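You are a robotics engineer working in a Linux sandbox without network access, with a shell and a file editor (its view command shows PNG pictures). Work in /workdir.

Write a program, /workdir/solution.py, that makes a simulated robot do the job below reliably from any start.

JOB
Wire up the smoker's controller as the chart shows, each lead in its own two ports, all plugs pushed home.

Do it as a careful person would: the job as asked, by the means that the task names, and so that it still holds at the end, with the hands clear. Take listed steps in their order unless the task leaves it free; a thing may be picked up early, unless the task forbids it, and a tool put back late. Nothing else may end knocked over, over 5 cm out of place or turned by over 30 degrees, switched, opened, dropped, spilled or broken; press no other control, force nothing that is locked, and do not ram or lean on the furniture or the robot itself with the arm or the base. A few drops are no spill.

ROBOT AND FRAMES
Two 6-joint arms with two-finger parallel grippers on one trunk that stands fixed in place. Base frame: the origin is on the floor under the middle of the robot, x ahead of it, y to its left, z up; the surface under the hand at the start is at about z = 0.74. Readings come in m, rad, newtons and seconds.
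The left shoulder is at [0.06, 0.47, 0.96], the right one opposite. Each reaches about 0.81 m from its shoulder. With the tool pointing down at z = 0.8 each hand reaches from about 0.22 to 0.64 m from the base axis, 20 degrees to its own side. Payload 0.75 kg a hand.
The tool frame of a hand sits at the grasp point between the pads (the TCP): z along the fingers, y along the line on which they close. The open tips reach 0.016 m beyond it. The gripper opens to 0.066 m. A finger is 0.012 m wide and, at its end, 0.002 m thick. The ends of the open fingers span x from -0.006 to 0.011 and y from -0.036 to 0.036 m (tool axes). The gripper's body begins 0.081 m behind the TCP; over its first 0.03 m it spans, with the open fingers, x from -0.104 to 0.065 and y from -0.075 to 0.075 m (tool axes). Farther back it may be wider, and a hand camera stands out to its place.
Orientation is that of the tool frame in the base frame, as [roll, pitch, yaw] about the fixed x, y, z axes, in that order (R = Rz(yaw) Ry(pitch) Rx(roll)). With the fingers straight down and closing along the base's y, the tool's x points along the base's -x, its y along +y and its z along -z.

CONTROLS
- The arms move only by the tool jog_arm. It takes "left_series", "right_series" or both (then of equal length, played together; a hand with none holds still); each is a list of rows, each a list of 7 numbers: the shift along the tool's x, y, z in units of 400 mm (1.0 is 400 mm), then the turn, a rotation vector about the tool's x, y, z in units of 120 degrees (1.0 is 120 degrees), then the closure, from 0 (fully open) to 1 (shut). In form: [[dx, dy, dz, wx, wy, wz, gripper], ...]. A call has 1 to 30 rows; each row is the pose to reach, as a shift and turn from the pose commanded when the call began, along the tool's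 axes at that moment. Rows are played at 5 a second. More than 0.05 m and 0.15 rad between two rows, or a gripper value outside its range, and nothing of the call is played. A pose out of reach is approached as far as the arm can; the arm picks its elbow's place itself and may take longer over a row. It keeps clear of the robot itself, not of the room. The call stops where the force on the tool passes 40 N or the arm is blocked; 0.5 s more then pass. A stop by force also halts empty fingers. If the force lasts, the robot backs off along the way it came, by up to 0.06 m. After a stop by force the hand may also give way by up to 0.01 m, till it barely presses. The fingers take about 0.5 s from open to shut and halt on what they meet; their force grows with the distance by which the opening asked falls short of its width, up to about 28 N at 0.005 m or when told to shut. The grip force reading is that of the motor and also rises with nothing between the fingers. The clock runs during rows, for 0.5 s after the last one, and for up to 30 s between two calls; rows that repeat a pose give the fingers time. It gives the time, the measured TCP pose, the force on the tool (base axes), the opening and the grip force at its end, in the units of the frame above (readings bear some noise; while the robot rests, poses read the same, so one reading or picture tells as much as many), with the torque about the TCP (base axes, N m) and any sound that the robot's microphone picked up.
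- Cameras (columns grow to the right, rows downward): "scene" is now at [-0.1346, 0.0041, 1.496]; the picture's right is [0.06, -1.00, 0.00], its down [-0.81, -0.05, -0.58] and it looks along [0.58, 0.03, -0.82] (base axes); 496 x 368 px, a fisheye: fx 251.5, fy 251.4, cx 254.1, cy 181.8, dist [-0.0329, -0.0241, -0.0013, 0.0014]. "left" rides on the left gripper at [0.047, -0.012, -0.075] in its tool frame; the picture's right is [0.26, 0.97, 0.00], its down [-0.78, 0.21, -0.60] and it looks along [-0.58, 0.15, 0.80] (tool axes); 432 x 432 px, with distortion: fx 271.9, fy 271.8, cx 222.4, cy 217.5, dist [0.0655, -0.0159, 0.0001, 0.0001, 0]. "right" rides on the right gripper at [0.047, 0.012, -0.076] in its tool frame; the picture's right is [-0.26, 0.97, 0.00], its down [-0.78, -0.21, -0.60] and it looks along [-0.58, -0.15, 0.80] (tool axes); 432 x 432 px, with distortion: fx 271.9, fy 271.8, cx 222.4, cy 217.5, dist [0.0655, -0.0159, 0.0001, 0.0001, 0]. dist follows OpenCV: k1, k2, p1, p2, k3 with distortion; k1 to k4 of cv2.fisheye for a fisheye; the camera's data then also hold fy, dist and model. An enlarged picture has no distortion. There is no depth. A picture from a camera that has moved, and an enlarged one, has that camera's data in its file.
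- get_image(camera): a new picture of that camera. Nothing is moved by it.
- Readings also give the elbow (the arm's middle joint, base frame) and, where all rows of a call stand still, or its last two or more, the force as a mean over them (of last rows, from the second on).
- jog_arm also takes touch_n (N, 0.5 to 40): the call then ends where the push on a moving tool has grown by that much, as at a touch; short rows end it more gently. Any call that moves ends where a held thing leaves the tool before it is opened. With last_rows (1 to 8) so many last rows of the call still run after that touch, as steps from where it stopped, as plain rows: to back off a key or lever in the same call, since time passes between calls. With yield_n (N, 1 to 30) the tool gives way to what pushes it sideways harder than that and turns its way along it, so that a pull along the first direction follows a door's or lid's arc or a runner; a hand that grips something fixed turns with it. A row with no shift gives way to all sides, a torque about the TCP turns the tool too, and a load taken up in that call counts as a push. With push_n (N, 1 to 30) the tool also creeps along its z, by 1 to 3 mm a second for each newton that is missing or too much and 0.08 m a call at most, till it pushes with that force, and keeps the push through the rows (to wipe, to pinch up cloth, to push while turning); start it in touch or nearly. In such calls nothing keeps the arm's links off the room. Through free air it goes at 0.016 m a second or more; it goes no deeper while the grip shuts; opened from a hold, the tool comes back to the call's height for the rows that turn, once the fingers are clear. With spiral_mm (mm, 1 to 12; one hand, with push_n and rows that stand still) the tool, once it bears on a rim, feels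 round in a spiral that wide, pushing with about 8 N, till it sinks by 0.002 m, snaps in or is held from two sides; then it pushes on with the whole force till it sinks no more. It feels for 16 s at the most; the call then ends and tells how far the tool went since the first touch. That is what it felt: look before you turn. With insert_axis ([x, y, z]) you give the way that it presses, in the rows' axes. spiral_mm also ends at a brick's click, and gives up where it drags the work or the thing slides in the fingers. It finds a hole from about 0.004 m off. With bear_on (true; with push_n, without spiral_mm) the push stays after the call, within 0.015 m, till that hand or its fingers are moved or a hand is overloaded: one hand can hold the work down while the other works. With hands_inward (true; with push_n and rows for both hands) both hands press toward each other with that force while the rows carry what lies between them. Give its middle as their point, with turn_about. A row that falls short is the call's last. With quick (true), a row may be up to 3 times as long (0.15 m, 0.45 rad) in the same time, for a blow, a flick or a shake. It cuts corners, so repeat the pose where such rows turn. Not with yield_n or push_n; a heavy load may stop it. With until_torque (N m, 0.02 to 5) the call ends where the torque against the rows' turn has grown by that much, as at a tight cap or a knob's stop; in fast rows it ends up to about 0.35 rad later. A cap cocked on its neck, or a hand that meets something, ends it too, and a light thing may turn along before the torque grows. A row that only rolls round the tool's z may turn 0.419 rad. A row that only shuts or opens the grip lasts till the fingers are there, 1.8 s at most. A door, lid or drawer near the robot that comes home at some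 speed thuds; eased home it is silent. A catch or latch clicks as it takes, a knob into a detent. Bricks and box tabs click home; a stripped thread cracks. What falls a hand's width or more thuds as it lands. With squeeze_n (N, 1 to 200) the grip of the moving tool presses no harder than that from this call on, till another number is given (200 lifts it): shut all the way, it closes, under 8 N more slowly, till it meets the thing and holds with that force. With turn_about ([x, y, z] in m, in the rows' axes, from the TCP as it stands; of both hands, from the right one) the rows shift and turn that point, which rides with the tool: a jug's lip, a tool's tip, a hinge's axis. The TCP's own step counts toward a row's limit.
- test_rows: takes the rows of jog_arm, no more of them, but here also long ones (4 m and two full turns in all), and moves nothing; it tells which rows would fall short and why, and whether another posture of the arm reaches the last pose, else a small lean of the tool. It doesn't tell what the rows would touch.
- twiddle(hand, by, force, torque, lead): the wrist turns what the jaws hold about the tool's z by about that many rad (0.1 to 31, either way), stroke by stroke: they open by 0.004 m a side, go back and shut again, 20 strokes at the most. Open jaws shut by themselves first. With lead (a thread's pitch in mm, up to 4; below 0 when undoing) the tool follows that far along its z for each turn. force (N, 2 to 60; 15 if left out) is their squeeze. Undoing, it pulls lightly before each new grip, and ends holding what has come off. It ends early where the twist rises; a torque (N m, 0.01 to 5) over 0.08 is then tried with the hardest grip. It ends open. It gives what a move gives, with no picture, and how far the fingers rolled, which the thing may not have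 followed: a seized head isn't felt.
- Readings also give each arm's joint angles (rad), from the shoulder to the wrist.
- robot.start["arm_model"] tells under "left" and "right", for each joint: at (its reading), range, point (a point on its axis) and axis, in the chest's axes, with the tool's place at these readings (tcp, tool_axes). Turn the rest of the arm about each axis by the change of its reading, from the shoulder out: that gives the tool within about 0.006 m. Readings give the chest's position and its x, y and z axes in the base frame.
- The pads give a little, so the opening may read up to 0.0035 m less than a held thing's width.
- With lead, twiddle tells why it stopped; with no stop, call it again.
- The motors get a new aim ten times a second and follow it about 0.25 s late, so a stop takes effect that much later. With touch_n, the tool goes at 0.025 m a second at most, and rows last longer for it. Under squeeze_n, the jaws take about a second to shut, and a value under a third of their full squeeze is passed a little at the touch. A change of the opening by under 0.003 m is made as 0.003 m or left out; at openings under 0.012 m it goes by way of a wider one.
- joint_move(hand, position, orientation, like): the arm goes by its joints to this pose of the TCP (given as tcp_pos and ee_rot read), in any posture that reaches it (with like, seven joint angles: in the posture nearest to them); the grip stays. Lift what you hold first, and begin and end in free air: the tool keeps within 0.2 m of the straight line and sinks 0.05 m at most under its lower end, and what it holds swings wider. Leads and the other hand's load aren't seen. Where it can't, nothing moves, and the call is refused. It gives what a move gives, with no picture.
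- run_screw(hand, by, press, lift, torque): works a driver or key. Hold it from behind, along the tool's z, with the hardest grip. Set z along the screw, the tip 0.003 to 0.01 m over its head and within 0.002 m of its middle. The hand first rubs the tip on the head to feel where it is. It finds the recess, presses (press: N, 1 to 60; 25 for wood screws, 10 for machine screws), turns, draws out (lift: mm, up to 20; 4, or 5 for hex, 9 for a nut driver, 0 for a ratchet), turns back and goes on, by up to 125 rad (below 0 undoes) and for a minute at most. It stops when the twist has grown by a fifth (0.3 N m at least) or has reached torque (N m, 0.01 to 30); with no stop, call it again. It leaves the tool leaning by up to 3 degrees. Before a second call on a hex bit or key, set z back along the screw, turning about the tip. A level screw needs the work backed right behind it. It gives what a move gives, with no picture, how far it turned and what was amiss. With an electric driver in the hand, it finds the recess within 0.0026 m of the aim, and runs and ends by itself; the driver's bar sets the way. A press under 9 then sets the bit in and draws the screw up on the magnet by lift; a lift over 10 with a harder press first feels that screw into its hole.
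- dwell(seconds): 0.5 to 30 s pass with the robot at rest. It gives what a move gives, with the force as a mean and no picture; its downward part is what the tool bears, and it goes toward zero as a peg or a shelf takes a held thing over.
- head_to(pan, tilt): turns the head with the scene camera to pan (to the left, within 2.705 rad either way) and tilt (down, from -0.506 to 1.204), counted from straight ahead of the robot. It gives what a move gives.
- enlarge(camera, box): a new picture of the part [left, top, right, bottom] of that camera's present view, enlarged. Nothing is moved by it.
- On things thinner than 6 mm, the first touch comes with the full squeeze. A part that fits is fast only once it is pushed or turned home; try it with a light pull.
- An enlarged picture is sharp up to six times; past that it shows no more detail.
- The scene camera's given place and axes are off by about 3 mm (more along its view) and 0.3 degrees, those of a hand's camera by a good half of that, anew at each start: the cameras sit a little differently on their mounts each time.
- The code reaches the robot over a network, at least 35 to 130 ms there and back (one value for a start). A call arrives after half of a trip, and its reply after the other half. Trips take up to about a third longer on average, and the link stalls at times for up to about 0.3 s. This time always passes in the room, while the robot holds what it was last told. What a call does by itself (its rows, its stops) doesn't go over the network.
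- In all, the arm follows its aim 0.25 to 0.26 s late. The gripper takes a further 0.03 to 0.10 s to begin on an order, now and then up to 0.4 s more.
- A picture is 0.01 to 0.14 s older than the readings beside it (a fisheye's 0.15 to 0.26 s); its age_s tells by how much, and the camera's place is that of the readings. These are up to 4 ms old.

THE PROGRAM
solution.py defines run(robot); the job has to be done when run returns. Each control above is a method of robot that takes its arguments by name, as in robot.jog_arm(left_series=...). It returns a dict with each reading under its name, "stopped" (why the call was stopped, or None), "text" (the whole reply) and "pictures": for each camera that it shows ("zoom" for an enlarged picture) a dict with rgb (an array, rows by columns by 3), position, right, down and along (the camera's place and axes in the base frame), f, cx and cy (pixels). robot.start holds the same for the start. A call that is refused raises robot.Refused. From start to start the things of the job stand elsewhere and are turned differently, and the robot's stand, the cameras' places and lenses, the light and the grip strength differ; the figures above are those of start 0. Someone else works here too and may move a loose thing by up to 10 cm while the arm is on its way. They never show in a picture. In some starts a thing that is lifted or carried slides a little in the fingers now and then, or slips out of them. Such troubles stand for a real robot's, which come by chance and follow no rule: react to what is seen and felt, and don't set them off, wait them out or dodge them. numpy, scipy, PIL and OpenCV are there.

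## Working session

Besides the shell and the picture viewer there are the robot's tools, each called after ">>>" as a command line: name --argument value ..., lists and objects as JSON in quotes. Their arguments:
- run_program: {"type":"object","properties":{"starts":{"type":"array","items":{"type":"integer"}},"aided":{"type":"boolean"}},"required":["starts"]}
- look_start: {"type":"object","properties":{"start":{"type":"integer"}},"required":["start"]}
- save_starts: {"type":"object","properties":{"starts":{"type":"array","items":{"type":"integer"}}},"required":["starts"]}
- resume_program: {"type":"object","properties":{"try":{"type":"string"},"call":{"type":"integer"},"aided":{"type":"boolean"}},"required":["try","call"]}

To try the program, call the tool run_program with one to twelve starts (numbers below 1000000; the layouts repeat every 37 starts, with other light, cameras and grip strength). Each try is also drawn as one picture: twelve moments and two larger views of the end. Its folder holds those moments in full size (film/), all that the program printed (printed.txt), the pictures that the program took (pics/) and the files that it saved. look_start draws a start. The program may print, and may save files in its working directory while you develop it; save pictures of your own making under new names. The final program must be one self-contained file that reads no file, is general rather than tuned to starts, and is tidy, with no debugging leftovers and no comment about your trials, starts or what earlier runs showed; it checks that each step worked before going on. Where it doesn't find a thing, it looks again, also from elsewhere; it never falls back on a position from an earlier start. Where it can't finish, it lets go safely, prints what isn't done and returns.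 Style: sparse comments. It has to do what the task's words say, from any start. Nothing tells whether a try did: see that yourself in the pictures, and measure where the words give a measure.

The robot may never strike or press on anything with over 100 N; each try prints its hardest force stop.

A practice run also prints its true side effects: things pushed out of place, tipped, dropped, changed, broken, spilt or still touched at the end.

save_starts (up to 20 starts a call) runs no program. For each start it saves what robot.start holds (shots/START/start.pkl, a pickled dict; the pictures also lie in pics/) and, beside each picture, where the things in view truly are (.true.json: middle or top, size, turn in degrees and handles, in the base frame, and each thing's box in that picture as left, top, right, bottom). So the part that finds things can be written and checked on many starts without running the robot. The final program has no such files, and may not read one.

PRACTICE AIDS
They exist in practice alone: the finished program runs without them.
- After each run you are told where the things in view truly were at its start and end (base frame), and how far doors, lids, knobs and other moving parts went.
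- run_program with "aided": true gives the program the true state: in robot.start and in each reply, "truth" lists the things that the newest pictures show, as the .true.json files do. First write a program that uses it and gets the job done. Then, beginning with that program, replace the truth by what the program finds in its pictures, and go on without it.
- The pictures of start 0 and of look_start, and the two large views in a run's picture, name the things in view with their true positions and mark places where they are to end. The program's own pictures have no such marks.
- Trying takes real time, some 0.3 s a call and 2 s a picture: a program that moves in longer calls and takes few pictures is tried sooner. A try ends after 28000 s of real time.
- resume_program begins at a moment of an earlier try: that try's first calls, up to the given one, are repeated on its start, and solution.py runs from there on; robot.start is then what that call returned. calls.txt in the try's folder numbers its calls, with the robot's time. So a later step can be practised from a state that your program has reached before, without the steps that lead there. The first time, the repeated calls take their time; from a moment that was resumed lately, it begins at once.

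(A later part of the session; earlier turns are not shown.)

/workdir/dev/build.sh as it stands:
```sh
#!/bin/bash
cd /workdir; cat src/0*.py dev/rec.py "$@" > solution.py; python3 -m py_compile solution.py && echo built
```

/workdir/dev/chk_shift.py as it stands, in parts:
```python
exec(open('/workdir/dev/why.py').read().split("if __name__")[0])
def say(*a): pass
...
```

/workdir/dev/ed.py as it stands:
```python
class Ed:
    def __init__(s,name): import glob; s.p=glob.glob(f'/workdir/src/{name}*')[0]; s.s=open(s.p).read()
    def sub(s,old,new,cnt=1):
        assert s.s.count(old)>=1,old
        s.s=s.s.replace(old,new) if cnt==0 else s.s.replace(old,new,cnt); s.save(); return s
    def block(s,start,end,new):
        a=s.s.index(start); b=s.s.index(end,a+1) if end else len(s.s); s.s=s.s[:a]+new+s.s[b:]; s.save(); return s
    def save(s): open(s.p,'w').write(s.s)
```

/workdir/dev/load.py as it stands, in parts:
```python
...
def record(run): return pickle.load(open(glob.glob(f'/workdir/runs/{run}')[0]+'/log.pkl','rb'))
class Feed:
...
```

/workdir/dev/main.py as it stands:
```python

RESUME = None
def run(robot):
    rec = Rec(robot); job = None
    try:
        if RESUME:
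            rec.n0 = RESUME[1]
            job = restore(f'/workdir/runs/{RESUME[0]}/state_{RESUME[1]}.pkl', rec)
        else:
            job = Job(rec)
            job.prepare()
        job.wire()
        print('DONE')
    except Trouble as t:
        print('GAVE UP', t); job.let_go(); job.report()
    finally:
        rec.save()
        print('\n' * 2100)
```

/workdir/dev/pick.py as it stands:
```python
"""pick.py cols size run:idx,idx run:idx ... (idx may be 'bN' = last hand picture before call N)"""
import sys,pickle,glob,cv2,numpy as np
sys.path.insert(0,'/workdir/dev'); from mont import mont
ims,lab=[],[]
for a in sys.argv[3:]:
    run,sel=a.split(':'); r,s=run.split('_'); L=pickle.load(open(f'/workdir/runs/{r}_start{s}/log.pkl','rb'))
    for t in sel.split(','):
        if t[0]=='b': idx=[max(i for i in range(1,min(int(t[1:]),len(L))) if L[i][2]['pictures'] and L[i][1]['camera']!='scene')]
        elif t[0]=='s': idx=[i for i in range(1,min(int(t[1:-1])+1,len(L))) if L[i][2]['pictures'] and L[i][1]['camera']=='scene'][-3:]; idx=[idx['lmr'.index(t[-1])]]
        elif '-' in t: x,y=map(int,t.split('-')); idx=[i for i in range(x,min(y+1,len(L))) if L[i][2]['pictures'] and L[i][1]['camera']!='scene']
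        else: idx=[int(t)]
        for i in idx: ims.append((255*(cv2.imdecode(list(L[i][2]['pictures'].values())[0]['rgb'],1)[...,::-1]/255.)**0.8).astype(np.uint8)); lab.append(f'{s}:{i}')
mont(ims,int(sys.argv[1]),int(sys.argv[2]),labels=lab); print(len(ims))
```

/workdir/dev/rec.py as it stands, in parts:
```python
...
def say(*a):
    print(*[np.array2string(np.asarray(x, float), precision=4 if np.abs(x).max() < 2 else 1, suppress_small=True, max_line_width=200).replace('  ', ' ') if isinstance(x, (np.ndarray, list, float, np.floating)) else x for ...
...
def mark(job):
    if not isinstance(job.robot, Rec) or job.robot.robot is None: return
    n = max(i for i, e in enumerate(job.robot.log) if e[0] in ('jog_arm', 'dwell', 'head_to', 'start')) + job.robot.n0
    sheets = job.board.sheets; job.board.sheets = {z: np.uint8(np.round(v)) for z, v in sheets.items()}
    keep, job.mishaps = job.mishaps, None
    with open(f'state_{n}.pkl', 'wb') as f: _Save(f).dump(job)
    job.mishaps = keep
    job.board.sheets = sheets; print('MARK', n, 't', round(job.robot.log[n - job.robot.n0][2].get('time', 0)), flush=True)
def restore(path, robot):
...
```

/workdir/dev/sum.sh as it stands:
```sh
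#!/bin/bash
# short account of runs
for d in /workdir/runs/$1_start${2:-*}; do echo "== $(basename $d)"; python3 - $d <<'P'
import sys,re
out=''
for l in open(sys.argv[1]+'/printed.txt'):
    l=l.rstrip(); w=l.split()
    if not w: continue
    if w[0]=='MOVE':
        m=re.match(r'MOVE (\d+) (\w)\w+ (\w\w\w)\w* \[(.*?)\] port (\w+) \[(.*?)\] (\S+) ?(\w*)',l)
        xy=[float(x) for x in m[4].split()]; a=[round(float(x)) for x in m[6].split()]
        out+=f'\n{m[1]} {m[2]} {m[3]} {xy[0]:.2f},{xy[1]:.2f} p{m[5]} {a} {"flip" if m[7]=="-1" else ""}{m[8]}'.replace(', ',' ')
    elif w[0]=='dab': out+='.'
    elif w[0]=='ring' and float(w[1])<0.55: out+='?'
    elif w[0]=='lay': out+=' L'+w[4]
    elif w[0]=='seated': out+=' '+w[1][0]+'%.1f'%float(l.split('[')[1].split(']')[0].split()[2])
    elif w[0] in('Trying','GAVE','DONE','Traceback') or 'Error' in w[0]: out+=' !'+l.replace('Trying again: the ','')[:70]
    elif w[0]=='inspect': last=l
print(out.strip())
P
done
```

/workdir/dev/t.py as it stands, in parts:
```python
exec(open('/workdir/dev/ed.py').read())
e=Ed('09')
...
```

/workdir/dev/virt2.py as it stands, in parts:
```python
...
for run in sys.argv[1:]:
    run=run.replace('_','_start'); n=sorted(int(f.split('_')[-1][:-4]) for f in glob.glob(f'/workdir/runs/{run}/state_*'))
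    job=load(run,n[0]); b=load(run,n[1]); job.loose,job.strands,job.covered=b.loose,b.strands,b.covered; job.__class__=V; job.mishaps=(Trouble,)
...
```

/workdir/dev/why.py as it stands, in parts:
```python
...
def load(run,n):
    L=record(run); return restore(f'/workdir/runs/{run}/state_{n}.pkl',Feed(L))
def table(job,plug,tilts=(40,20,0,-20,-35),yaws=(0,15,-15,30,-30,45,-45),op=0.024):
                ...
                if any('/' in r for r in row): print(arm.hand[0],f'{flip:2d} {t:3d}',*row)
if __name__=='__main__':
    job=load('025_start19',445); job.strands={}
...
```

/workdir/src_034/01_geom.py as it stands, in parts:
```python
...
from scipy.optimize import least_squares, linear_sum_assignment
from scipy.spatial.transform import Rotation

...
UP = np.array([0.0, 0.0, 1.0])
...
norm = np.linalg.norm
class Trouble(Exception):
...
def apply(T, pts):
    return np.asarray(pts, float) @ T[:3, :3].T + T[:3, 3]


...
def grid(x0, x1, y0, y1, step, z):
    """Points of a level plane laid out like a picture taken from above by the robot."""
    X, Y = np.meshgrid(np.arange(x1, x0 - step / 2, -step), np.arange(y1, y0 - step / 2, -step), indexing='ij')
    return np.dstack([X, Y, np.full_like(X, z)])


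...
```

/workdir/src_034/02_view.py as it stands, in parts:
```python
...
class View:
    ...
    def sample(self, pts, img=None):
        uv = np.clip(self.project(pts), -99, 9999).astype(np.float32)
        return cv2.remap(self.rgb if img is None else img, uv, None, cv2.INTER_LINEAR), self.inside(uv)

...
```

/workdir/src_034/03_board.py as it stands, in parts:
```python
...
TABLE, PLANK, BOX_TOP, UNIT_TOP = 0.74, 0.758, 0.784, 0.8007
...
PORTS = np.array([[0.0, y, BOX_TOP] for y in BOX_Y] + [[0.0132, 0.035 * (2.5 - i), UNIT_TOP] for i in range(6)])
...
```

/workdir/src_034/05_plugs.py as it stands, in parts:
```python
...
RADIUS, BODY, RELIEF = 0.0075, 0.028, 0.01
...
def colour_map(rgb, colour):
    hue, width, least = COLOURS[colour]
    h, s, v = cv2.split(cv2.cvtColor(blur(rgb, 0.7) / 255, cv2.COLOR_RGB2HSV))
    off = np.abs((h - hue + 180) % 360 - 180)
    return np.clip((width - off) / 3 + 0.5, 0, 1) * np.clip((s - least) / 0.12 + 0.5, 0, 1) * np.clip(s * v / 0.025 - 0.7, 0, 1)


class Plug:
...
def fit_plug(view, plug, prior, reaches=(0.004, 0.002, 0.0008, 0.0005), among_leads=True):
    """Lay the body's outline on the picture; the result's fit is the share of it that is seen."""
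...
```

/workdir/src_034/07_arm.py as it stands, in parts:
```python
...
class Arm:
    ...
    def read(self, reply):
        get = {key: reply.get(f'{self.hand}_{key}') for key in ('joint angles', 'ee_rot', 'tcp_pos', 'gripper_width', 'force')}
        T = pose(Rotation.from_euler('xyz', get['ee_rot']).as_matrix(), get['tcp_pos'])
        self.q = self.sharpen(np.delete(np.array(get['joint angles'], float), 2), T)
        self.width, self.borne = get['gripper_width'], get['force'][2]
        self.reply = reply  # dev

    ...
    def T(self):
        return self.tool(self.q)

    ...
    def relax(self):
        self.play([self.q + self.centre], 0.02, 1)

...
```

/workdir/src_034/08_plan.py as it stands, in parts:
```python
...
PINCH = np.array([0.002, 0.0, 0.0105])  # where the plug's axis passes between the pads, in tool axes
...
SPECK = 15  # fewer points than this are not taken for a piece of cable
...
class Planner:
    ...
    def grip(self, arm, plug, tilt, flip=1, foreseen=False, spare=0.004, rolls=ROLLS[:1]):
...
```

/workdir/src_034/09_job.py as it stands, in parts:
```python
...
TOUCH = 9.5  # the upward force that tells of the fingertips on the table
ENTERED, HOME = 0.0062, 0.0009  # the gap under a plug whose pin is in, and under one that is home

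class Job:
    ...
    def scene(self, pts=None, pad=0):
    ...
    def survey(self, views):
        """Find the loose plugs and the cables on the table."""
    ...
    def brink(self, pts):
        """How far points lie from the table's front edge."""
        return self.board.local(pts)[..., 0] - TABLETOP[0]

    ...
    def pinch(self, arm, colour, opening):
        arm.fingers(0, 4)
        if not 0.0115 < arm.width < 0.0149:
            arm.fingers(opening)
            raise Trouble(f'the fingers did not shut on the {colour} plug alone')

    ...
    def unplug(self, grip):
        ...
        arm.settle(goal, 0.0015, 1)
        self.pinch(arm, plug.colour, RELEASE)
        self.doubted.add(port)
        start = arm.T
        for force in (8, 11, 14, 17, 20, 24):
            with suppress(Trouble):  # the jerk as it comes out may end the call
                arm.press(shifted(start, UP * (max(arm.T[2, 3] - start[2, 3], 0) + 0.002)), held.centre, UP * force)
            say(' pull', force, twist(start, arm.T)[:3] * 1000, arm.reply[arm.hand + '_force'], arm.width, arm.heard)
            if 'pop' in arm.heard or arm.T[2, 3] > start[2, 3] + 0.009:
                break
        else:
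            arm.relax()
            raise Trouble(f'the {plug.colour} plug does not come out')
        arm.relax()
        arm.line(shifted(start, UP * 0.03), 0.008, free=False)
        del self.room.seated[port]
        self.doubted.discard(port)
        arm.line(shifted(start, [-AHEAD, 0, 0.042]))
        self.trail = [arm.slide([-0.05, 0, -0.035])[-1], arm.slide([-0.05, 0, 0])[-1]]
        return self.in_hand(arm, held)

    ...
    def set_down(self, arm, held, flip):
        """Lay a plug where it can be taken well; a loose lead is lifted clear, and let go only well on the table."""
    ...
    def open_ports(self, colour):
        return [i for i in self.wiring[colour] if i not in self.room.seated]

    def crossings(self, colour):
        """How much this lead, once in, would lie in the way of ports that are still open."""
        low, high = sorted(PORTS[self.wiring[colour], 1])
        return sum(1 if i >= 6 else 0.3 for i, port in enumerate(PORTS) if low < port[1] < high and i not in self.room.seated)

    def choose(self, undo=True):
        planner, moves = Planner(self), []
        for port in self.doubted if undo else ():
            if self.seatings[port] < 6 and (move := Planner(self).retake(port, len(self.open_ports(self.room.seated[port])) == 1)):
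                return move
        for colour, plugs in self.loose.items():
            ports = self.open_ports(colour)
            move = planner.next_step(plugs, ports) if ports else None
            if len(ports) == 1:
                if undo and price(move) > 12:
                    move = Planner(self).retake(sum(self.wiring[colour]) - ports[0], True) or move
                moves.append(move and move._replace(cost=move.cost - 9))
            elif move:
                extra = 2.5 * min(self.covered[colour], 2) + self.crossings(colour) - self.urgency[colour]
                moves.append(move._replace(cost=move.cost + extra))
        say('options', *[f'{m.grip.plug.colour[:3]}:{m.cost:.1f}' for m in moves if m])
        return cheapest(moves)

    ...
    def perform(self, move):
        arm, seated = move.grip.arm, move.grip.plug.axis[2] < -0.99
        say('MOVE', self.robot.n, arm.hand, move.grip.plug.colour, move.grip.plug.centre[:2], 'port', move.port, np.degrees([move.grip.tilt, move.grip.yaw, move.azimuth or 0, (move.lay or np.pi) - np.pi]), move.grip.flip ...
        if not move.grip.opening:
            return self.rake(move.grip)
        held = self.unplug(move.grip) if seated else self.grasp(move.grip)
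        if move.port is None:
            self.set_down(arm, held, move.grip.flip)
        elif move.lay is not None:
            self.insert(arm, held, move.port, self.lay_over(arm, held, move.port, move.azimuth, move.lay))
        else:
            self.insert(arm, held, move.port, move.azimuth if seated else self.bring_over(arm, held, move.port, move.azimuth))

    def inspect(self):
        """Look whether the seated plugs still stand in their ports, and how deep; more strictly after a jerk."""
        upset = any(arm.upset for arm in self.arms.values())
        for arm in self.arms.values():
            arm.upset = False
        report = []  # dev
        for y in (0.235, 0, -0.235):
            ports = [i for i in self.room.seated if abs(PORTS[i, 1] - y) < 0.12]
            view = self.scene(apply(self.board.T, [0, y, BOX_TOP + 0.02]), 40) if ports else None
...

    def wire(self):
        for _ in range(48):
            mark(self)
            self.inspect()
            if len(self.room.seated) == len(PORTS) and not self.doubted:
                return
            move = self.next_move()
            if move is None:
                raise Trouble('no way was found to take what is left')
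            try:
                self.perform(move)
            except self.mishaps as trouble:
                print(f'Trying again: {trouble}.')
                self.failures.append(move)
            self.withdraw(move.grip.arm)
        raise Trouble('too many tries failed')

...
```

```bash
cd /workdir; dev/sum.sh 034 111;  awk '/MOVE 571/,/MOVE 6/' runs/034_start111/printed.txt | grep -v "^survey\|^options" | cut -c1-110 | head -70
```

```text
== 034_start111
63 l pur 0.30,0.03 p2 [40 0 20 -40]  L0.17. T-0.1
96 l pur 0.38,0.35 p9 [32 -15 -30 0] . T-0.3
132 l red 0.51,0.43 p0 [32 -15 20 -40]  L0.17. T0.2
167 l red 0.35,0.38 p7 [32 15 -10 0] .. T-0.3
207 r ora 0.44,-0.40 p6 [32 0 20 -40]  L0.17. T-0.2
243 l ora 0.35,0.19 p1 [24 0 0 0] . T0.2
278 r blu 0.33,-0.06 p10 [40 0 20 -30]  L0.17. T1.6
320 r blu 0.42,0.06 p5 [32 -30 -10 0] .... T0.1
381 r blu 0.51,-0.35 p5 [40 0 -20 40] UNPLUG L0.17.. T-0.7
432 r blu 0.44,-0.43 p10 [32 -15 0 0] .... T-0.1
496 r gre 0.30,-0.08 p4 [40 0 -40 20]  L0.17..... T-0.8
571 r gre 0.31,-0.35 p11 [32 0 0 0] ...... F4.6
677 r gre 0.52,-0.12 p11 [40 0 0 0] UNPLUG. T-0.0
714 l yel 0.43,0.27 p8 [40 -15 -20 40]  L0.17. T0.1
751 r yel 0.39,-0.21 p3 [32 30 0 0] . T-0.4 !DONE
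MOVE 571 right green [ 0.3112 -0.354 ] port 11 [32. 0. 0. 0.] 1 
 sight 2 0.8875 [ 0.3097 -0.3523 0.7436] [-0.9826 0.1849 -0.0183]
 sight 2 0.8688 [ 0.3096 -0.3519 0.7438] [-0.983  0.1832 -0.0089]
 sight 2 0.85 [ 0.3096 -0.3518 0.7441] [-0.9829 0.1843 -0.002 ]
 down [32. 0. 0.] 0.034 [3.3 0.9 2.3] [-3.6 -0.5 -8.7]
 in hand 7 0.5875 [ 5.1 -0.1 13.4] [-0.6 32.7] 0.0134
 bring 0.13 0.5 30
 in hand 1 0.5938 [ 4.4 -0.2 14.9] [-0.6 39.3] 0.0134
 ring 0.9521 [-0.6599 1.454  0.9016]
 ring 0.9486 [0.1411 1.405 0.5368]
 in hand 7 0.4375 [ 4.9 -0.2 13.7] [-0.9 35.5] 0.0134
 dab [0. 0.] [ 1.2595 -0.6284 0.0357]
  push 7 [-1.2 -0.5 8.4] [4.7 6.2 8.7] 
  push 11 [-1.9 -0.4 5.4] [ 3.4 5.1 16.6] 
  push 15 [-1.9 -0.4 5.4] [-1.1 0.3 24.4] 
 in hand 7 0.4437 [ 5. -0.2 12.9] [-0. 37.2] 0.0134
  push 12 [-1.  0.  4.4] [-0.1 4.3 19.3] 
  push 16 [-1. -0.1 3.9] [ 2.3 2.9 23. ] 
  push 20 [-1.2 0.1 3.3] [ 0.8 0.7 27.7] 
  push 24 [-2.2 -0.2 -0.4] [ 6.4 5.4 29.7] 
 in hand 7 0.5188 [ 1. -0.1 11.8] [ 0.3 42.1] 0.0137
 dab [-0.5 0. ] [0.5151 0.2154 1.0045]
  push 7 [ 0.8 0.5 14.6] [-3.4 -2. 14.8] 
 ring 0.9446 [0.4944 1.1399 0.3166]
 in hand 7 0.4313 [ 0.9 -0.2 13.7] [-0.4 41.9] 0.0134
 dab [-2. 0.] [-3.1 0.2 -0.7]
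  push 7 [-1.7 -0.1 8.7] [ 1.3 3.6 10.7] 
  push 11 [-2.2 -0.3 6.7] [ 4.2 7.6 17.8] 
  push 15 [-2. -0.3 6.2] [ 3.7 7.1 21.4] 
 in hand 7 0.4375 [ 0.2 -0.2 13.6] [ 0.4 42.5] 0.0137
 dab [-1.5 -0.5] [-0.4873 0.5538 -0.15 ]
  push 7 [ 1.1 1.1 13.9] [ 3.  4.6 14.6] 
 ring 0.9425 [0.2448 1.009 0.4019]
 in hand 7 0.4625 [ 0.4 -0.2 14.1] [ 0.5 43.6] 0.0137
 dab [-1. -1.5] [-0.593 -1.6326 -0.2228]
  push 7 [ 0.3 -0.1 13.7] [-4.6 -6.5 14.2] 
 dab [-0.5 2. ] [-0.8834 0.6489 -0.8395]
  push 7 [-2.7 -2.  6.4] [ 1.3 2.2 10. ] 
  push 11 [-2.3 -1.8 6. ] [ 5.2 8.2 18. ] 
  push 15 [-2.7 -1.9 5. ] [-3.4 -1.2 23.1] 
 in hand 7 0.4688 [-0.7 -0.1 13.9] [ 0.6 42.3] 0.0137
  push 12 [-0.9 -0.1 5.9] [ 0.5 1.2 20.3] 
  push 16 [-1.2 -0.2 5.4] [ 2.7 2.8 23.4] 
  push 20 [-2.2 -0.2 1.6] [ 3.7 2.8 24.2] 
  push 24 [-4.2 0.1 -5.5] [ 0.9 -0.6 28.2] 
 in hand 7 0.7125 [-11.8 -0.3 10.1] [ 1.1 46.6] 0.0137
 stands 0.7812 [1.6 0.5 5.3]
  push 11 [-0.5 0.1 3.9] [-5.5 -4.8 13.6] 
  push 15 [-0.5 -0.1 2.5] [-3.8 -3.8 18.3] 
  push 19 [-0.6399 -0.2912 0.6583] [ 2.2 3.1 23.6] 
 stands 0.5813 [ 0.7 -0.2 4.6]
 seated False [ 0.7 -0.2 4.6] [ 0.005  0.0057 -1.  ]
MARK 671 t 895
inspect 2:0.79/0.3 0:0.62/0.6 1:0.85/-0.6 9:0.86/-0.4 7:0.86/-0.1 6:0.87/-0.6 10:0.78/0.6 11:0.84/4.5 5:0.59/0
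MOVE 677 right green [ 0.5213 -0.1241] port 11 [40. 0. 0. 0.] 1 UNPLUG
```

```bash
cd /workdir; awk '/MOVE 536/{f=1} f' runs/034_start116/printed.txt | grep -E "^inspect|^MOVE|stands|pull|seated|Trying" | cut -c1-140 | head -24; python3 dev/pick.py 4 330 034_111:b600,b640,b670,b700 034_116:b592,b604,b640,b600 034_122:s388l,b398,s588l,b598
```

```text
MOVE 536 left orange [0.3867 0.232 ] port None [0. 0. 0. 0.] 1 
inspect 2:0.68/0.3 0:0.69/1.0 1:0.86/0.2 11:0.66/-0.1 10:0.69/-1.1 8:0.87/-0.1 9:0.84/-0.1 7:0.82/-0.1 4:0.81/-0.4 5:0.72/0.5 3:0.82/-0.7
MOVE 560 left orange [0.3037 0.189 ] port 6 [40. 0. 0. 0.] 1 
 stands 0.6937 [-1.9 -0.6 2.2]
 seated True [-1.9 -0.6 2.2] [ 0.0304 0.0387 -0.9988]
inspect 2:0.68/0.3 0:0.71/1.0 1:0.85/0.2 11:0.70/-0.2 10:0.71/-1.1 8:0.87/-0.1 9:0.83/-0.1 7:0.77/0.0 6:0.65/0.8 4:0.81/-0.3 5:0.72/0.5 3:0.
MOVE 596 left orange [0.5108 0.0482] port 6 [40. 0. 0. 0.] 1 UNPLUG
 stands 0.7812 [-2.6 -0.3 4.2]
 stands 0.7875 [-2.1 -0.3 3.7]
 stands 0.7937 [-1.8 -0.5 3.9]
 pull 8 [ 4.3 -3.2 18.9] [-0.4 -2. -7.9] 0.0137 pop
 stands 0.475 [ 1.6921 -0.2299 -0.5556]
 seated True [ 1.6921 -0.2299 -0.5556] [-0.0061 -0.0181 -0.9998]
inspect 2:0.68/0.3 0:0.61/1.2 1:0.86/0.1 11:0.66/-0.1 10:0.69/-1.3 8:0.87/-0.2 9:0.83/-0.2 7:0.76/1.3 6:0.57/0.1 4:0.82/-0.4 5:0.72/0.5 3:0.
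MOVE 632 left red [0.5108 0.0132] port 7 [ 40. -10. -10.  0.] 1 UNPLUG
 stands 0.8125 [0.2 0.6 2.3]
 stands 0.8375 [-0.4 0.6 2.7]
 stands 0.8313 [-0.1 0.5 2.4]
 pull 8 [ 0.2 -0.4 2.1] [ -7.7  7.3 -12.4] 0.0137 
 pull 11 [ 9.2 -3.5 34.1] [-0.5 -0.6 -7. ] 0.0137 pop
 stands 0.625 [ 0.0757 -0.1017 0.0436]
 seated True [ 0.0757 -0.1017 0.0436] [-0.0011 -0.0091 -1.  ]
inspect 2:0.67/0.3 0:0.64/1.3 1:0.85/0.1 11:0.67/-0.1 10:0.69/-1.2 8:0.87/-0.2 9:0.82/-0.2 6:0.63/0.1 7:0.79/-0.2 4:0.82/-0.4 5:0.72/0.5 3:0
12
```

View /workdir/pics/m.png

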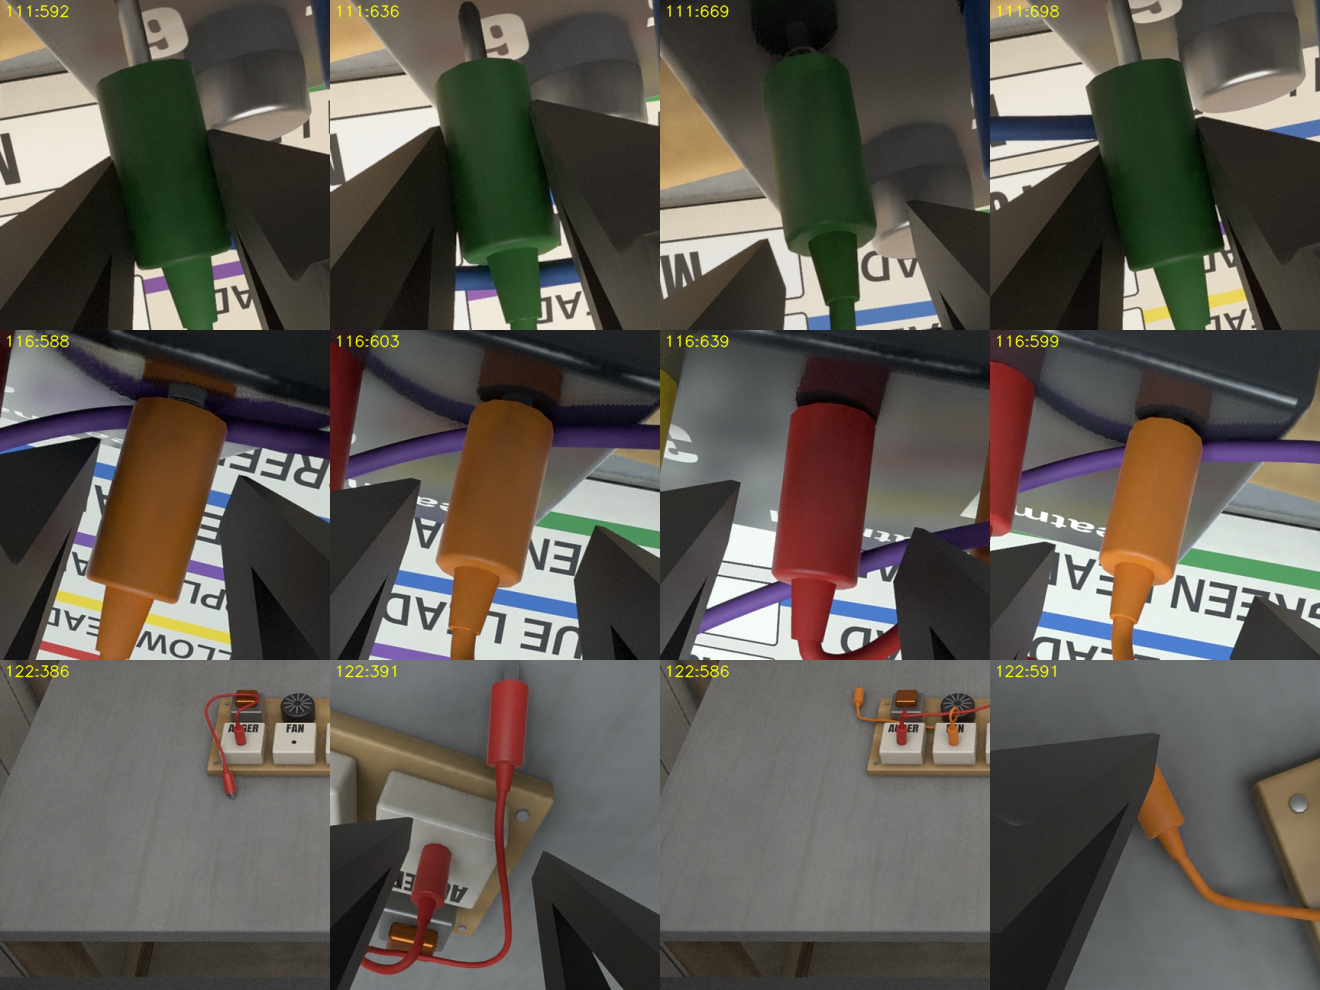

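```bash
cd /workdir; cat > dev/adopt.py <<'E'
exec(open('/workdir/dev/why.py').read().split("if __name__")[0])
res=[]
for run in sys.argv[1:]:
    run=run.replace('_','_start'); ns=sorted(int(f.split('_')[-1][:-4]) for f in glob.glob(f'/workdir/runs/{run}/state_*'))
    L=record(run)
    for n in ns[:22]:
        job=restore(f'/workdir/runs/{run}/state_{n}.pkl',Feed(L)); k=n+1
        for y in (0.235,0,-0.235):
            if not [i for i in job.room.seated if abs(PORTS[i,1]-y)<0.12]: continue
            if k>=len(L) or L[k][0]!='enlarge': break
            job.robot.i=k; view=job.scene(np.array([[0.5,0,0.8]]),2); k+=1
            for colour,ports in job.wiring.items():
                for i in ports:
                    if i in job.room.seated or abs(PORTS[i,1]-y)>0.15: continue
                    place=job.board.ports[i]+UP*BODY/2
                    def in_port(p): return np.r_[(p.centre - place) / [0.0001, 0.001, 0.01], p.axis[:2] / 0.02]
                    fits=[fit_plug(view, Plug(colour, place + UP * z, -UP), in_port, (0.002, 0.001, 0.0005)) for z in (0, 0.004, 0.008)]
                    b=max(fits,key=lambda p:p.fit)
                    shown = view.sample(place + grid(-0.004, 0.004, -0.004, 0.004, 0.001, 0), colour_map(view.rgb / view.white, colour))[0].mean()
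                    res.append(b.fit)
                    if b.fit>0.15 or shown>0.3: print(run,n,i,colour,f'{b.fit:.2f} {shown:.2f}',(b.centre-place)*1000)
print(len(res))
E
python3 dev/adopt.py 034_114 034_111 034_122 034_116 034_113 034_115 & python3 dev/adopt.py 032_87 032_90 032_94 032_96 034_118 034_117 > /tmp/a2; wait; cat /tmp/a2
```

```text
034_start114 126 11 green 0.80 1.00 [-0.0021 -0.9234  8.8429]
034_start114 234 4 green 0.72 1.00 [0.0018 0.2571 1.4906]
034_start114 234 11 green 0.78 1.00 [-0.005  -1.7078  7.592 ]
034_start114 267 11 green 0.79 1.00 [-0.0052 -1.7176  7.7741]
034_start114 267 4 green 0.71 1.00 [0.0017 0.275  1.4978]
034_start114 267 11 green 0.77 1.00 [-0.0049 -1.6649  7.5918]
034_start114 301 11 green 0.79 1.00 [-0.0051 -1.7002  7.738 ]
034_start114 301 4 green 0.71 1.00 [0.0017 0.2763 1.4697]
034_start114 301 11 green 0.77 1.00 [-0.005  -1.6569  7.5946]
034_start114 338 11 green 0.79 1.00 [-0.0049 -1.714   7.7786]
034_start114 338 4 green 0.71 1.00 [0.0016 0.2666 1.486 ]
034_start114 338 11 green 0.76 1.00 [-0.005  -1.6753  7.5601]
034_start114 374 11 green 0.79 1.00 [-0.0049 -1.6971  7.7583]
034_start114 374 4 green 0.71 1.00 [0.0016 0.2585 1.4558]
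034_start114 374 11 green 0.78 1.00 [-0.005  -1.6689  7.5886]
034_start114 411 11 green 0.72 1.00 [-0.0051 -1.8029  7.8758]
034_start114 411 4 green 0.69 1.00 [0.0016 0.2293 1.4395]
034_start114 411 11 green 0.72 1.00 [-0.005  -1.7634  7.6566]
034_start114 445 11 green 0.73 1.00 [-0.0051 -1.8096  7.8916]
034_start114 445 4 green 0.67 1.00 [-0.0025 -0.4255  1.337 ]
034_start114 445 11 green 0.72 1.00 [-0.0049 -1.7613  7.6261]
034_start114 482 11 green 0.74 1.00 [-0.0051 -1.8109  7.8633]
034_start114 482 4 green 0.68 1.00 [-0.0025 -0.425   1.343 ]
034_start114 482 11 green 0.72 1.00 [-0.0049 -1.752   7.65  ]
034_start114 527 11 green 0.73 1.00 [-0.0051 -1.8104  7.8829]
034_start114 527 4 green 0.67 1.00 [-0.0025 -0.4291  1.3412]
034_start114 527 11 green 0.71 1.00 [-0.005  -1.7719  7.6177]
034_start114 550 11 green 0.72 1.00 [-0.0052 -1.8227  7.8886]
034_start114 550 4 green 0.67 1.00 [-0.0025 -0.4279  1.3409]
034_start114 550 11 green 0.71 1.00 [-0.005  -1.7696  7.638 ]
034_start114 591 11 green 0.77 1.00 [-0.0054 -1.7816  7.841 ]
034_start114 591 4 green 0.68 1.00 [-0.0025 -0.4239  1.3358]
034_start114 591 11 green 0.74 1.00 [-0.0051 -1.7488  7.6155]
034_start114 602 11 green 0.76 1.00 [-0.0051 -1.7952  7.8172]
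034_start114 602 4 green 0.68 1.00 [-0.0026 -0.4176  1.3346]
034_start114 602 11 green 0.74 1.00 [-0.0052 -1.7573  7.596 ]
034_start114 613 11 green 0.76 1.00 [-0.0052 -1.8067  7.7914]
034_start114 613 4 green 0.68 1.00 [-0.0025 -0.431   1.3398]
034_start114 613 11 green 0.72 1.00 [-0.005  -1.7619  7.5848]
034_start114 624 11 green 0.77 1.00 [-0.0054 -1.7926  7.8169]
034_start114 624 4 green 0.68 1.00 [-0.0025 -0.4315  1.3318]
034_start114 624 11 green 0.72 1.00 [-0.0051 -1.7716  7.6241]
034_start114 655 11 green 0.76 1.00 [-0.0053 -1.7893  7.8375]
034_start114 655 4 green 0.68 1.00 [-0.0026 -0.425   1.343 ]
034_start114 655 11 green 0.72 1.00 [-0.0049 -1.7556  7.6155]
034_start114 666 11 green 0.75 1.00 [-0.0051 -1.7904  7.8329]
034_start114 666 4 green 0.68 1.00 [-0.0025 -0.4285  1.333 ]
034_start114 666 11 green 0.72 1.00 [-0.005  -1.7554  7.6318]
427
391
```

```bash
cd /workdir; python3 - <<'E'
exec(open('dev/ed.py').read())
e=Ed('09')
e.block('    def inspect(self):','    def wire(self):','''    def in_port(self, view, colour, port):
        """How well a plug is seen to stand in a port, and how far above home."""
        place = self.board.ports[port] + UP * BODY / 2

        def erect(p):
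            return np.r_[(p.centre - place) / [0.0001, 0.001, 0.01], p.axis[:2] / 0.02]

        fits = [fit_plug(view, Plug(colour, place + UP * z, -UP), erect, (0.002, 0.001, 0.0005)) for z in (0, 0.004, 0.008)]
        seen = next(p for p in fits if p.fit > max(other.fit for other in fits) - 0.06)
        shown = view.sample(place + grid(-0.004, 0.004, -0.004, 0.004, 0.001, 0), view.masks[colour])[0]
        return max(seen.fit, shown.mean() / 2), seen.centre[2] - place[2]

    def inspect(self):
        """Look which plugs stand in their ports, and how deep; more strictly after a jerk."""
        upset = any(arm.upset for arm in self.arms.values())
        for arm in self.arms.values():
            arm.upset = False
        report = []  # dev
        for y in (0.235, 0, -0.235):
            view = self.scene(apply(self.board.T, [0, y, BOX_TOP + 0.02]), 40)
            for colour, i in ((c, i) for c, ports in self.wiring.items() for i in ports if abs(PORTS[i, 1] - y) < 0.12):
                fit, height = self.in_port(view, colour, i)
                report += [f'{i}:{fit:.2f}/{height * 1000:.1f}'] * (i in self.room.seated or fit > 0.2)  # dev
                if i not in self.room.seated:
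                    if fit > 0.55:
                        self.room.seated[i] = colour
                        self.doubted.add(i)
                elif fit < 0.2:
                    print(f'The {colour} plug has come out of its port.')
                    del self.room.seated[i]
                    self.doubted.discard(i)
                elif fit > 0.55:
                    before = self.heights.setdefault(i, [])
                    usual = max(np.median(before or 0.0005), -0.0004)
                    if height > usual + (0.0012 if upset else 0.002 if fit > 0.65 else 0.003):
                        self.doubted.add(i)
                    before.append(height)
        say('inspect', *report)

''')
e.sub("if not 0.0115 < arm.width < 0.0149:","if not NARROWEST < arm.width < 0.0144:")
e.sub('''            if 'pop' in arm.heard or arm.T[2, 3] > start[2, 3] + 0.009:
                break
        else:
            arm.relax()
            raise Trouble(f'the {plug.colour} plug does not come out')
        arm.relax()
''','''            if out := 'pop' in arm.heard or arm.T[2, 3] > start[2, 3] + 0.009:
                break
        arm.relax()
        if not out or arm.width < NARROWEST:
            raise Trouble(f'the {plug.colour} plug does not come out in the fingers')
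''')
e.sub("ENTERED, HOME =","NARROWEST = 0.0115  # the least opening that a held plug reads\nENTERED, HOME =")
e.sub('''        if move.port is None:
            self.set_down(arm, held, move.grip.flip)
''','''        weak = norm(np.cross(held.centre - PINCH, held.axis)) > 0.0065 or abs(held.axis[1]) > 0.11
        if weak and len(self.open_ports(held.colour)) == 2:
            raise Trouble(f'the {held.colour} plug is held by the very tips')
        if weak or move.port is None:
            self.set_down(arm, held, move.grip.flip)
''')
e.sub('''                extra = 2.5 * min(self.covered[colour], 2) + self.crossings(colour) - self.urgency[colour]
''','''                extra = self.entanglement(colour) + self.crossings(colour) - self.urgency[colour]
''')
e.sub('''    def choose(self, undo=True):''','''    def entanglement(self, colour):
        """The cost of lifting a lead from under others; they get dragged, which is worst at the table's edge."""
        if not self.covered[colour] or not len(self.strands[colour]):
            return 0
        gaps = [np.sort(self.brink(pts))[SPECK] for other, pts in self.strands.items()
                if other != colour and len(self.open_ports(other)) == 2 and len(pts) > SPECK
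                and cdist(pts, self.strands[colour]).min() < 0.008]
        return 2.5 * min(self.covered[colour], 2) + 12 * np.clip((0.13 - min(gaps, default=1)) / 0.09, 0, 1)

    def choose(self, undo=True):''')
Ed('01').sub("from scipy.spatial.transform","from scipy.spatial.distance import cdist\nfrom scipy.spatial.transform")
E
cat src/02_view.py | sed -n 1,94p
```

```text
# Pictures

def gray(rgb):
    return rgb.astype(np.float32) @ np.float32([0.3, 0.5, 0.2])


def blur(img, sigma):
    return cv2.GaussianBlur(np.float32(img), (0, 0), sigma)


def summit(score):
    """The highest value of a map, with its column and row to a fraction of a cell."""
    r, c = np.unravel_index(np.argmax(score), score.shape)
    if not (0 < r < score.shape[0] - 1 and 0 < c < score.shape[1] - 1):
        return 0.0, np.array([c, r], float)
    s = score[r - 1:r + 2, c - 1:c + 2].astype(float)
    mixed = (s[2, 2] + s[0, 0] - s[0, 2] - s[2, 0]) / 4
    H = np.array([[s[1, 0] + s[1, 2] - 2 * s[1, 1] - 1e-9, mixed], [mixed, s[0, 1] + s[2, 1] - 2 * s[1, 1] - 1e-9]])
    step = np.linalg.lstsq(H, [(s[1, 0] - s[1, 2]) / 2, (s[0, 1] - s[2, 1]) / 2], rcond=None)[0]
    return s[1, 1], np.array([c, r]) + np.clip(step, -1, 1)


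class View:
    def __init__(self, pic):
        self.rgb = np.ascontiguousarray(pic['rgb'])
        self.size = np.array(self.rgb.shape[1::-1])
        self.given = frame(pic['along'], np.array(pic['right'], float), pic['position'])
        self.T = self.given
        self.K = np.array([[pic['f'], 0, pic['cx']], [0, pic.get('fy', pic['f']), pic['cy']], [0, 0, 1.0]])
        self.f = self.K[0, 0]
        self.dist = np.zeros(5) if pic.get('dist') is None else np.array(pic['dist'], float)
        self.fish = pic.get('model') == 'fisheye'
        self.masks = None

    @property
    def eye(self):
        return self.T[:3, 3]

    def project(self, pts, T=None):
        p = apply(inv(self.T if T is None else T), pts)
        xy = p[..., :2] / np.maximum(p[..., 2:], 1e-4)
        r2 = (xy ** 2).sum(-1, keepdims=True)
        if self.fish:
            r = np.sqrt(r2) + 1e-12
            t = np.arctan(r)
            xy = xy * t * (1 + sum(k * t ** (2 * i + 2) for i, k in enumerate(self.dist))) / r
        else:
            r2 = np.minimum(r2, 2.0)
            xy = xy * (1 + self.dist[0] * r2 + self.dist[1] * r2 ** 2)
        return xy * self.K.diagonal()[:2] + self.K[:2, 2]

    def sights(self, uv):
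        undo = cv2.fisheye.undistortPoints if self.fish else cv2.undistortPoints
        xy = undo(np.array(uv, float).reshape(-1, 1, 2), self.K, self.dist).reshape(np.shape(uv))
        return np.concatenate([xy, np.ones_like(xy[..., :1])], -1)

    def rays(self, uv):
        d = self.sights(uv) @ self.T[:3, :3].T
        return d / norm(d, axis=-1, keepdims=True)

    def on_plane(self, uv, z):
        d = self.rays(uv)
        return self.eye + d * (z - self.eye[2]) / np.minimum(d[..., 2:], -1e-3)

    def behind(self, point, z):
        """The place at this height that shows where the point does."""
        return self.eye + (point - self.eye) * (z - self.eye[2]) / (point[..., 2:] - self.eye[2])

    def inside(self, uv, border=0):
        return ((uv >= border) & (uv <= self.size - 1 - border)).all(-1)

    def sample(self, pts, img=None):
        uv = np.clip(self.project(pts), -99, 9999).astype(np.float32)
        return cv2.remap(self.rgb if img is None else img, uv, None, cv2.INTER_LINEAR), self.inside(uv)

    def box(self, pts, pad=0):
        """The square part of the picture that holds these points."""
        uv = self.project(np.reshape(pts, (-1, 3)))
        half = min((uv.max(0) - uv.min(0)).max() / 2 + pad, self.size.min() / 2 - 1)
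        mid = np.clip((uv.max(0) + uv.min(0)) / 2, half, self.size - 1 - half)
        return [float(v) for v in np.r_[mid - half, mid + half]]


def mosaic(views, pts):
    out, best = np.zeros(pts.shape, np.float32), np.zeros(pts.shape[:2])
    for v in views:
        img, ok = v.sample(pts)
        uv = v.project(pts)
        weight = ok * v.f * (1 + np.minimum(uv, v.size - 1 - uv).min(-1) / 500)
        out[weight > best] = img[weight > best]
        best = np.maximum(best, weight)
    return out, best > 0
```

```bash
cd /workdir; python3 - <<'E'
exec(open('dev/ed.py').read())
Ed('09').sub('"""How well a plug is seen to stand in a port, and how far above home."""','"""How well a plug is seen to stand in a port, by its outline or at least its colour, and how far above home."""')
s=open('dev/rec.py').read()
if 'STOP' not in s:
    s=s.replace("    sheets = job.board.sheets;","    if n > globals().get('STOP', 10**6): raise Trouble('stop')\n    sheets = job.board.sheets;")
    open('dev/rec.py','w').write(s)
E
sed "s/^RESUME = None/RESUME = ('034_start114', 126); STOP = 175/" dev/main.py > /tmp/main_r.py; dev/build.sh /tmp/main_r.py; sed -n 126,128p runs/034_start114/calls.txt
cat > /tmp/t.py <<'E'
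exec(open('/workdir/dev/why.py').read().split("if __name__")[0])
a=326; job=load('034_start121',a); L=job.robot.L; views=[]
for i in (329,330,331): job.robot.i=i; views.append(job.scene(np.array([[0.4,0,0.74]]),2))
job.survey(views); m=job.choose(); print(m.grip.plug.colour,m.grip.plug.centre,m.port,[ (c,job.entanglement(c)) for c in job.loose])
E
python3 /tmp/t.py
```

```text
built
126 198.9 s jog_arm
127 199.1 s enlarge
128 199.6 s enlarge
survey yel0:0.405/-0.066/-84/0.93,0.376/0.269/96/0.93 gre1:0.275/-0.468/-90/0.95,0.315/-0.147/96/0.94 blu1:0.332/-0.036/90/0.95,0.328/-0.368/-90/0.94
options yel:9.6 gre:14.8 blu:18.4
yellow [0.3756 0.269  0.7475] 8 [('red', 0), ('orange', 0), ('yellow', 0), ('green', np.float64(8.791846983046367)), ('blue', np.float64(14.5)), ('purple', 0)]
```

>>> resume_program --try "034_start114" --call 126

```text
start 114: the program crashed; ended at 200 s after 2 calls; force stops 0; side effects: none; picture: runs/035_start114/film.png
truly, at the start (base frame, m): red lead middle [0.352, 0.2, 0.743]; red plug middle [0.345, 0.366, 0.747], turned 6.0 degrees; red plug middle [0.358, 0.034, 0.747], turned 9.0 degrees; orange lead middle [0.429, -0.185, 0.743]; orange plug middle [0.449, -0.02, 0.748], turned -177.0 degrees; orange plug middle [0.409, -0.349, 0.747], turned -6.0 degrees; purple lead middle [0.425, 0.069, 0.743]; purple plug middle [0.396, 0.232, 0.747], turned -170.0 degrees; purple plug middle [0.459, -0.093, 0.747], turned 17.0 degrees; yellow lead middle [0.445, 0.229, 0.743]; yellow plug middle [0.456, 0.061, 0.747], turned 7.0 degrees; green lead middle [0.28, -0.237, 0.743]; green plug middle [0.263, -0.07, 0.747], turned 9.0 degrees; green plug middle [0.296, -0.405, 0.747], turned 13.0 degrees; blue lead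 middle [0.374, -0.307, 0.743]; blue plug middle [0.322, -0.149, 0.747], turned 20.0 degrees
truly, at the end (base frame, m): red lead middle [0.352, 0.2, 0.743]; red plug middle [0.345, 0.366, 0.747], turned 6.0 degrees; red plug middle [0.358, 0.034, 0.747], turned 9.0 degrees; orange lead middle [0.426, -0.187, 0.743]; orange plug middle [0.449, -0.022, 0.748], turned -179.0 degrees; orange plug middle [0.416, -0.353, 0.748], turned 1.0 degrees; purple lead middle [0.425, 0.068, 0.743]; purple plug middle [0.396, 0.232, 0.748], turned 180.0 degrees; purple plug middle [0.458, -0.094, 0.748], turned 20.0 degrees; yellow lead middle [0.445, 0.229, 0.743]; yellow plug middle [0.456, 0.061, 0.747], turned 7.0 degrees; green lead middle [0.502, -0.226, 0.842]; green plug middle [0.517, -0.129, 0.82], turned 94.0 degrees; blue lead middle [0.367, -0.309, 0.743]; blue plug middle [0.323, -0.15, 0.748], turned 22.0 degrees; blue plug middle [0.422, -0.464, 0.748], turned -173.0 degrees


























































































































































































































































































































































































































































































































































































































































































































































































































































































































































































































































































































































































































































































































































































































































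










































































































































































































































































































































































































Traceback (most recent call last):
  File "solution.py", line 2065, in run
    job.wire()
    ~~~~~~~~^^
  File "solution.py", line 1954, in wire
    self.inspect()
    ~~~~~~~~~~~~^^
  File "solution.py", line 1934, in inspect
    report += [f'{i}:{fit:.2f}/{height * 1000:.1f}'] * (i in self.room.seated or fit > 0.2)  # dev
              ~~~~~~~~~~~~~~~~~~~~~~~~~~~~~~~~~~~~~~~^~~~~~~~~~~~~~~~~~~~~~~~~~~~~~~~~~~~~~
TypeError: can't multiply sequence by non-int of type 'numpy.bool'
```

```bash
cd /workdir; sed -i 's/\* (i in self.room.seated or fit > 0.2)  # dev/* bool(i in self.room.seated or fit > 0.2)  # dev/' src/09_job.py; sed -i "s/^        print('\\\\n' \* 2100)/        print('\\\\n' * 2100 * (sys.exc_info()[0] is None))/" dev/main.py; sed -i '1s/^/import sys/' dev/main.py; head -3 dev/main.py; tail -2 dev/main.py; sed "s/^RESUME = None/RESUME = ('034_start114', 126); STOP = 175/" dev/main.py > /tmp/main_r.py; dev/build.sh /tmp/main_r.py
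```

```text
import sys
RESUME = None
def run(robot):
        rec.save()
        print('\n' * 2100 * (sys.exc_info()[0] is None))
built
```

>>> resume_program --try "034_start114" --call 126

```text
start 114: the program ran to its end; ended at 298 s after 72 calls; force stops 0; side effects: none; picture: runs/036_start114/film.png
truly, at the start (base frame, m): red lead middle [0.352, 0.2, 0.743]; red plug middle [0.345, 0.366, 0.747], turned 6.0 degrees; red plug middle [0.358, 0.034, 0.747], turned 9.0 degrees; orange lead middle [0.429, -0.185, 0.743]; orange plug middle [0.449, -0.02, 0.748], turned -177.0 degrees; orange plug middle [0.409, -0.349, 0.747], turned -6.0 degrees; purple lead middle [0.425, 0.069, 0.743]; purple plug middle [0.396, 0.232, 0.747], turned -170.0 degrees; purple plug middle [0.459, -0.093, 0.747], turned 17.0 degrees; yellow lead middle [0.445, 0.229, 0.743]; yellow plug middle [0.456, 0.061, 0.747], turned 7.0 degrees; green lead middle [0.28, -0.237, 0.743]; green plug middle [0.263, -0.07, 0.747], turned 9.0 degrees; green plug middle [0.296, -0.405, 0.747], turned 13.0 degrees; blue lead middle [0.374, -0.307, 0.743]; blue plug middle [0.322, -0.149, 0.747], turned 20.0 degrees
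truly, at the end (base frame, m): red lead middle [0.352, 0.2, 0.743]; red plug middle [0.345, 0.366, 0.747], turned 6.0 degrees; orange lead middle [0.426, -0.187, 0.743]; orange plug middle [0.416, -0.353, 0.747], turned 2.0 degrees; purple lead middle [0.425, 0.068, 0.743]; yellow lead middle [0.445, 0.229, 0.743]; yellow plug middle [0.435, 0.396, 0.747], turned 13.0 degrees; green lead middle [0.5, -0.225, 0.839]; blue lead middle [0.491, -0.454, 0.788]; blue plug middle [0.503, -0.35, 0.797], turned -13.0 degrees; blue plug middle [0.43, -0.59, 0.748], turned 153.0 degrees
 not home in the controller.
Not done: the red plug is not home in its box.
Not done: the red plug is not home in the controller.
Not done: the yellow plug is not home in its box.
Not done: the yellow plug is not home in the controller.
Not done: the purple plug is not home in its box.
Not done: the purple plug is not home in the controller.
Not done: the blue plug is not home in the controller.
```

```bash
cd /workdir; grep -v "^$\|^survey\|^Not done" runs/036_start114/printed.txt | cut -c1-130 | head -24
```

```text
MARK 126 t 199
inspect 11:0.85/9.1 4:0.72/-0.4
MOVE 132 right green [ 0.5172 -0.1264] port 11 [40. 0. 0. 0.] 1 UNPLUG
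 stands 0.8875 [ 1.9 -0.3 9.1]
 stands 0.8812 [ 1.9 -0.5 9.2]
 stands 0.8625 [ 2.3 -0.6 9. ]
 pull 8 [ 4.6 4.7 21.3] [ 0.2 -1.3 -5.9] 0.0136 
 in hand 7 0.5563 [ 4.8 -0.  9.7] [-0.2 38.5] 0.0136
 in hand 5 0.5563 [ 4.8 -0.  9.7] [-0. 38.3] 0.0136
 ring 0.9427 [-0.2765 0.3413 1.0488]
 ring 0.9276 [0.6176 0.3189 0.3603]
 in hand 5 0.55 [ 4.7 -0.  9.8] [ 0.1 38.3] 0.0136
 dab [0. 0.] [ 0.7 -1. -2.7]
  push 7 [-0.7 -0.7 4.8] [6.1 5.2 7.7] 
  push 11 [-1.0392 -0.7062 -1.112 ] [ 7.9 5.7 12.2] snap
 stands 0.7688 [ 0.1452 -0.2473 -0.4986]
 seated True [ 0.1452 -0.2473 -0.4986] [ 0.0042 0.0141 -0.9999]
MARK 161 t 243
inspect 11:0.84/-0.4 4:0.71/-0.4
options red:2.0 ora:3.9 yel:7.7 blu:0.7 pur:10.5
MOVE 167 right blue [ 0.3248 -0.15 ] port 5 [ 40.  0. -20. 40.] 1 
 sight 2 0.8625 [ 0.3237 -0.1484 0.748 ] [-0.2989 0.954 -0.0234]
 sight 3 0.8812 [ 0.324 -0.1483 0.7473] [-0.2966 0.955 -0.0059]
 sight 2 0.8875 [ 0.3235 -0.1488 0.7473] [-0.2939 0.9558 -0.0126]
```

```bash
cd /workdir; dev/build.sh dev/main.py; rm -rf src_037; cp -r src src_037
```

```text
built
```

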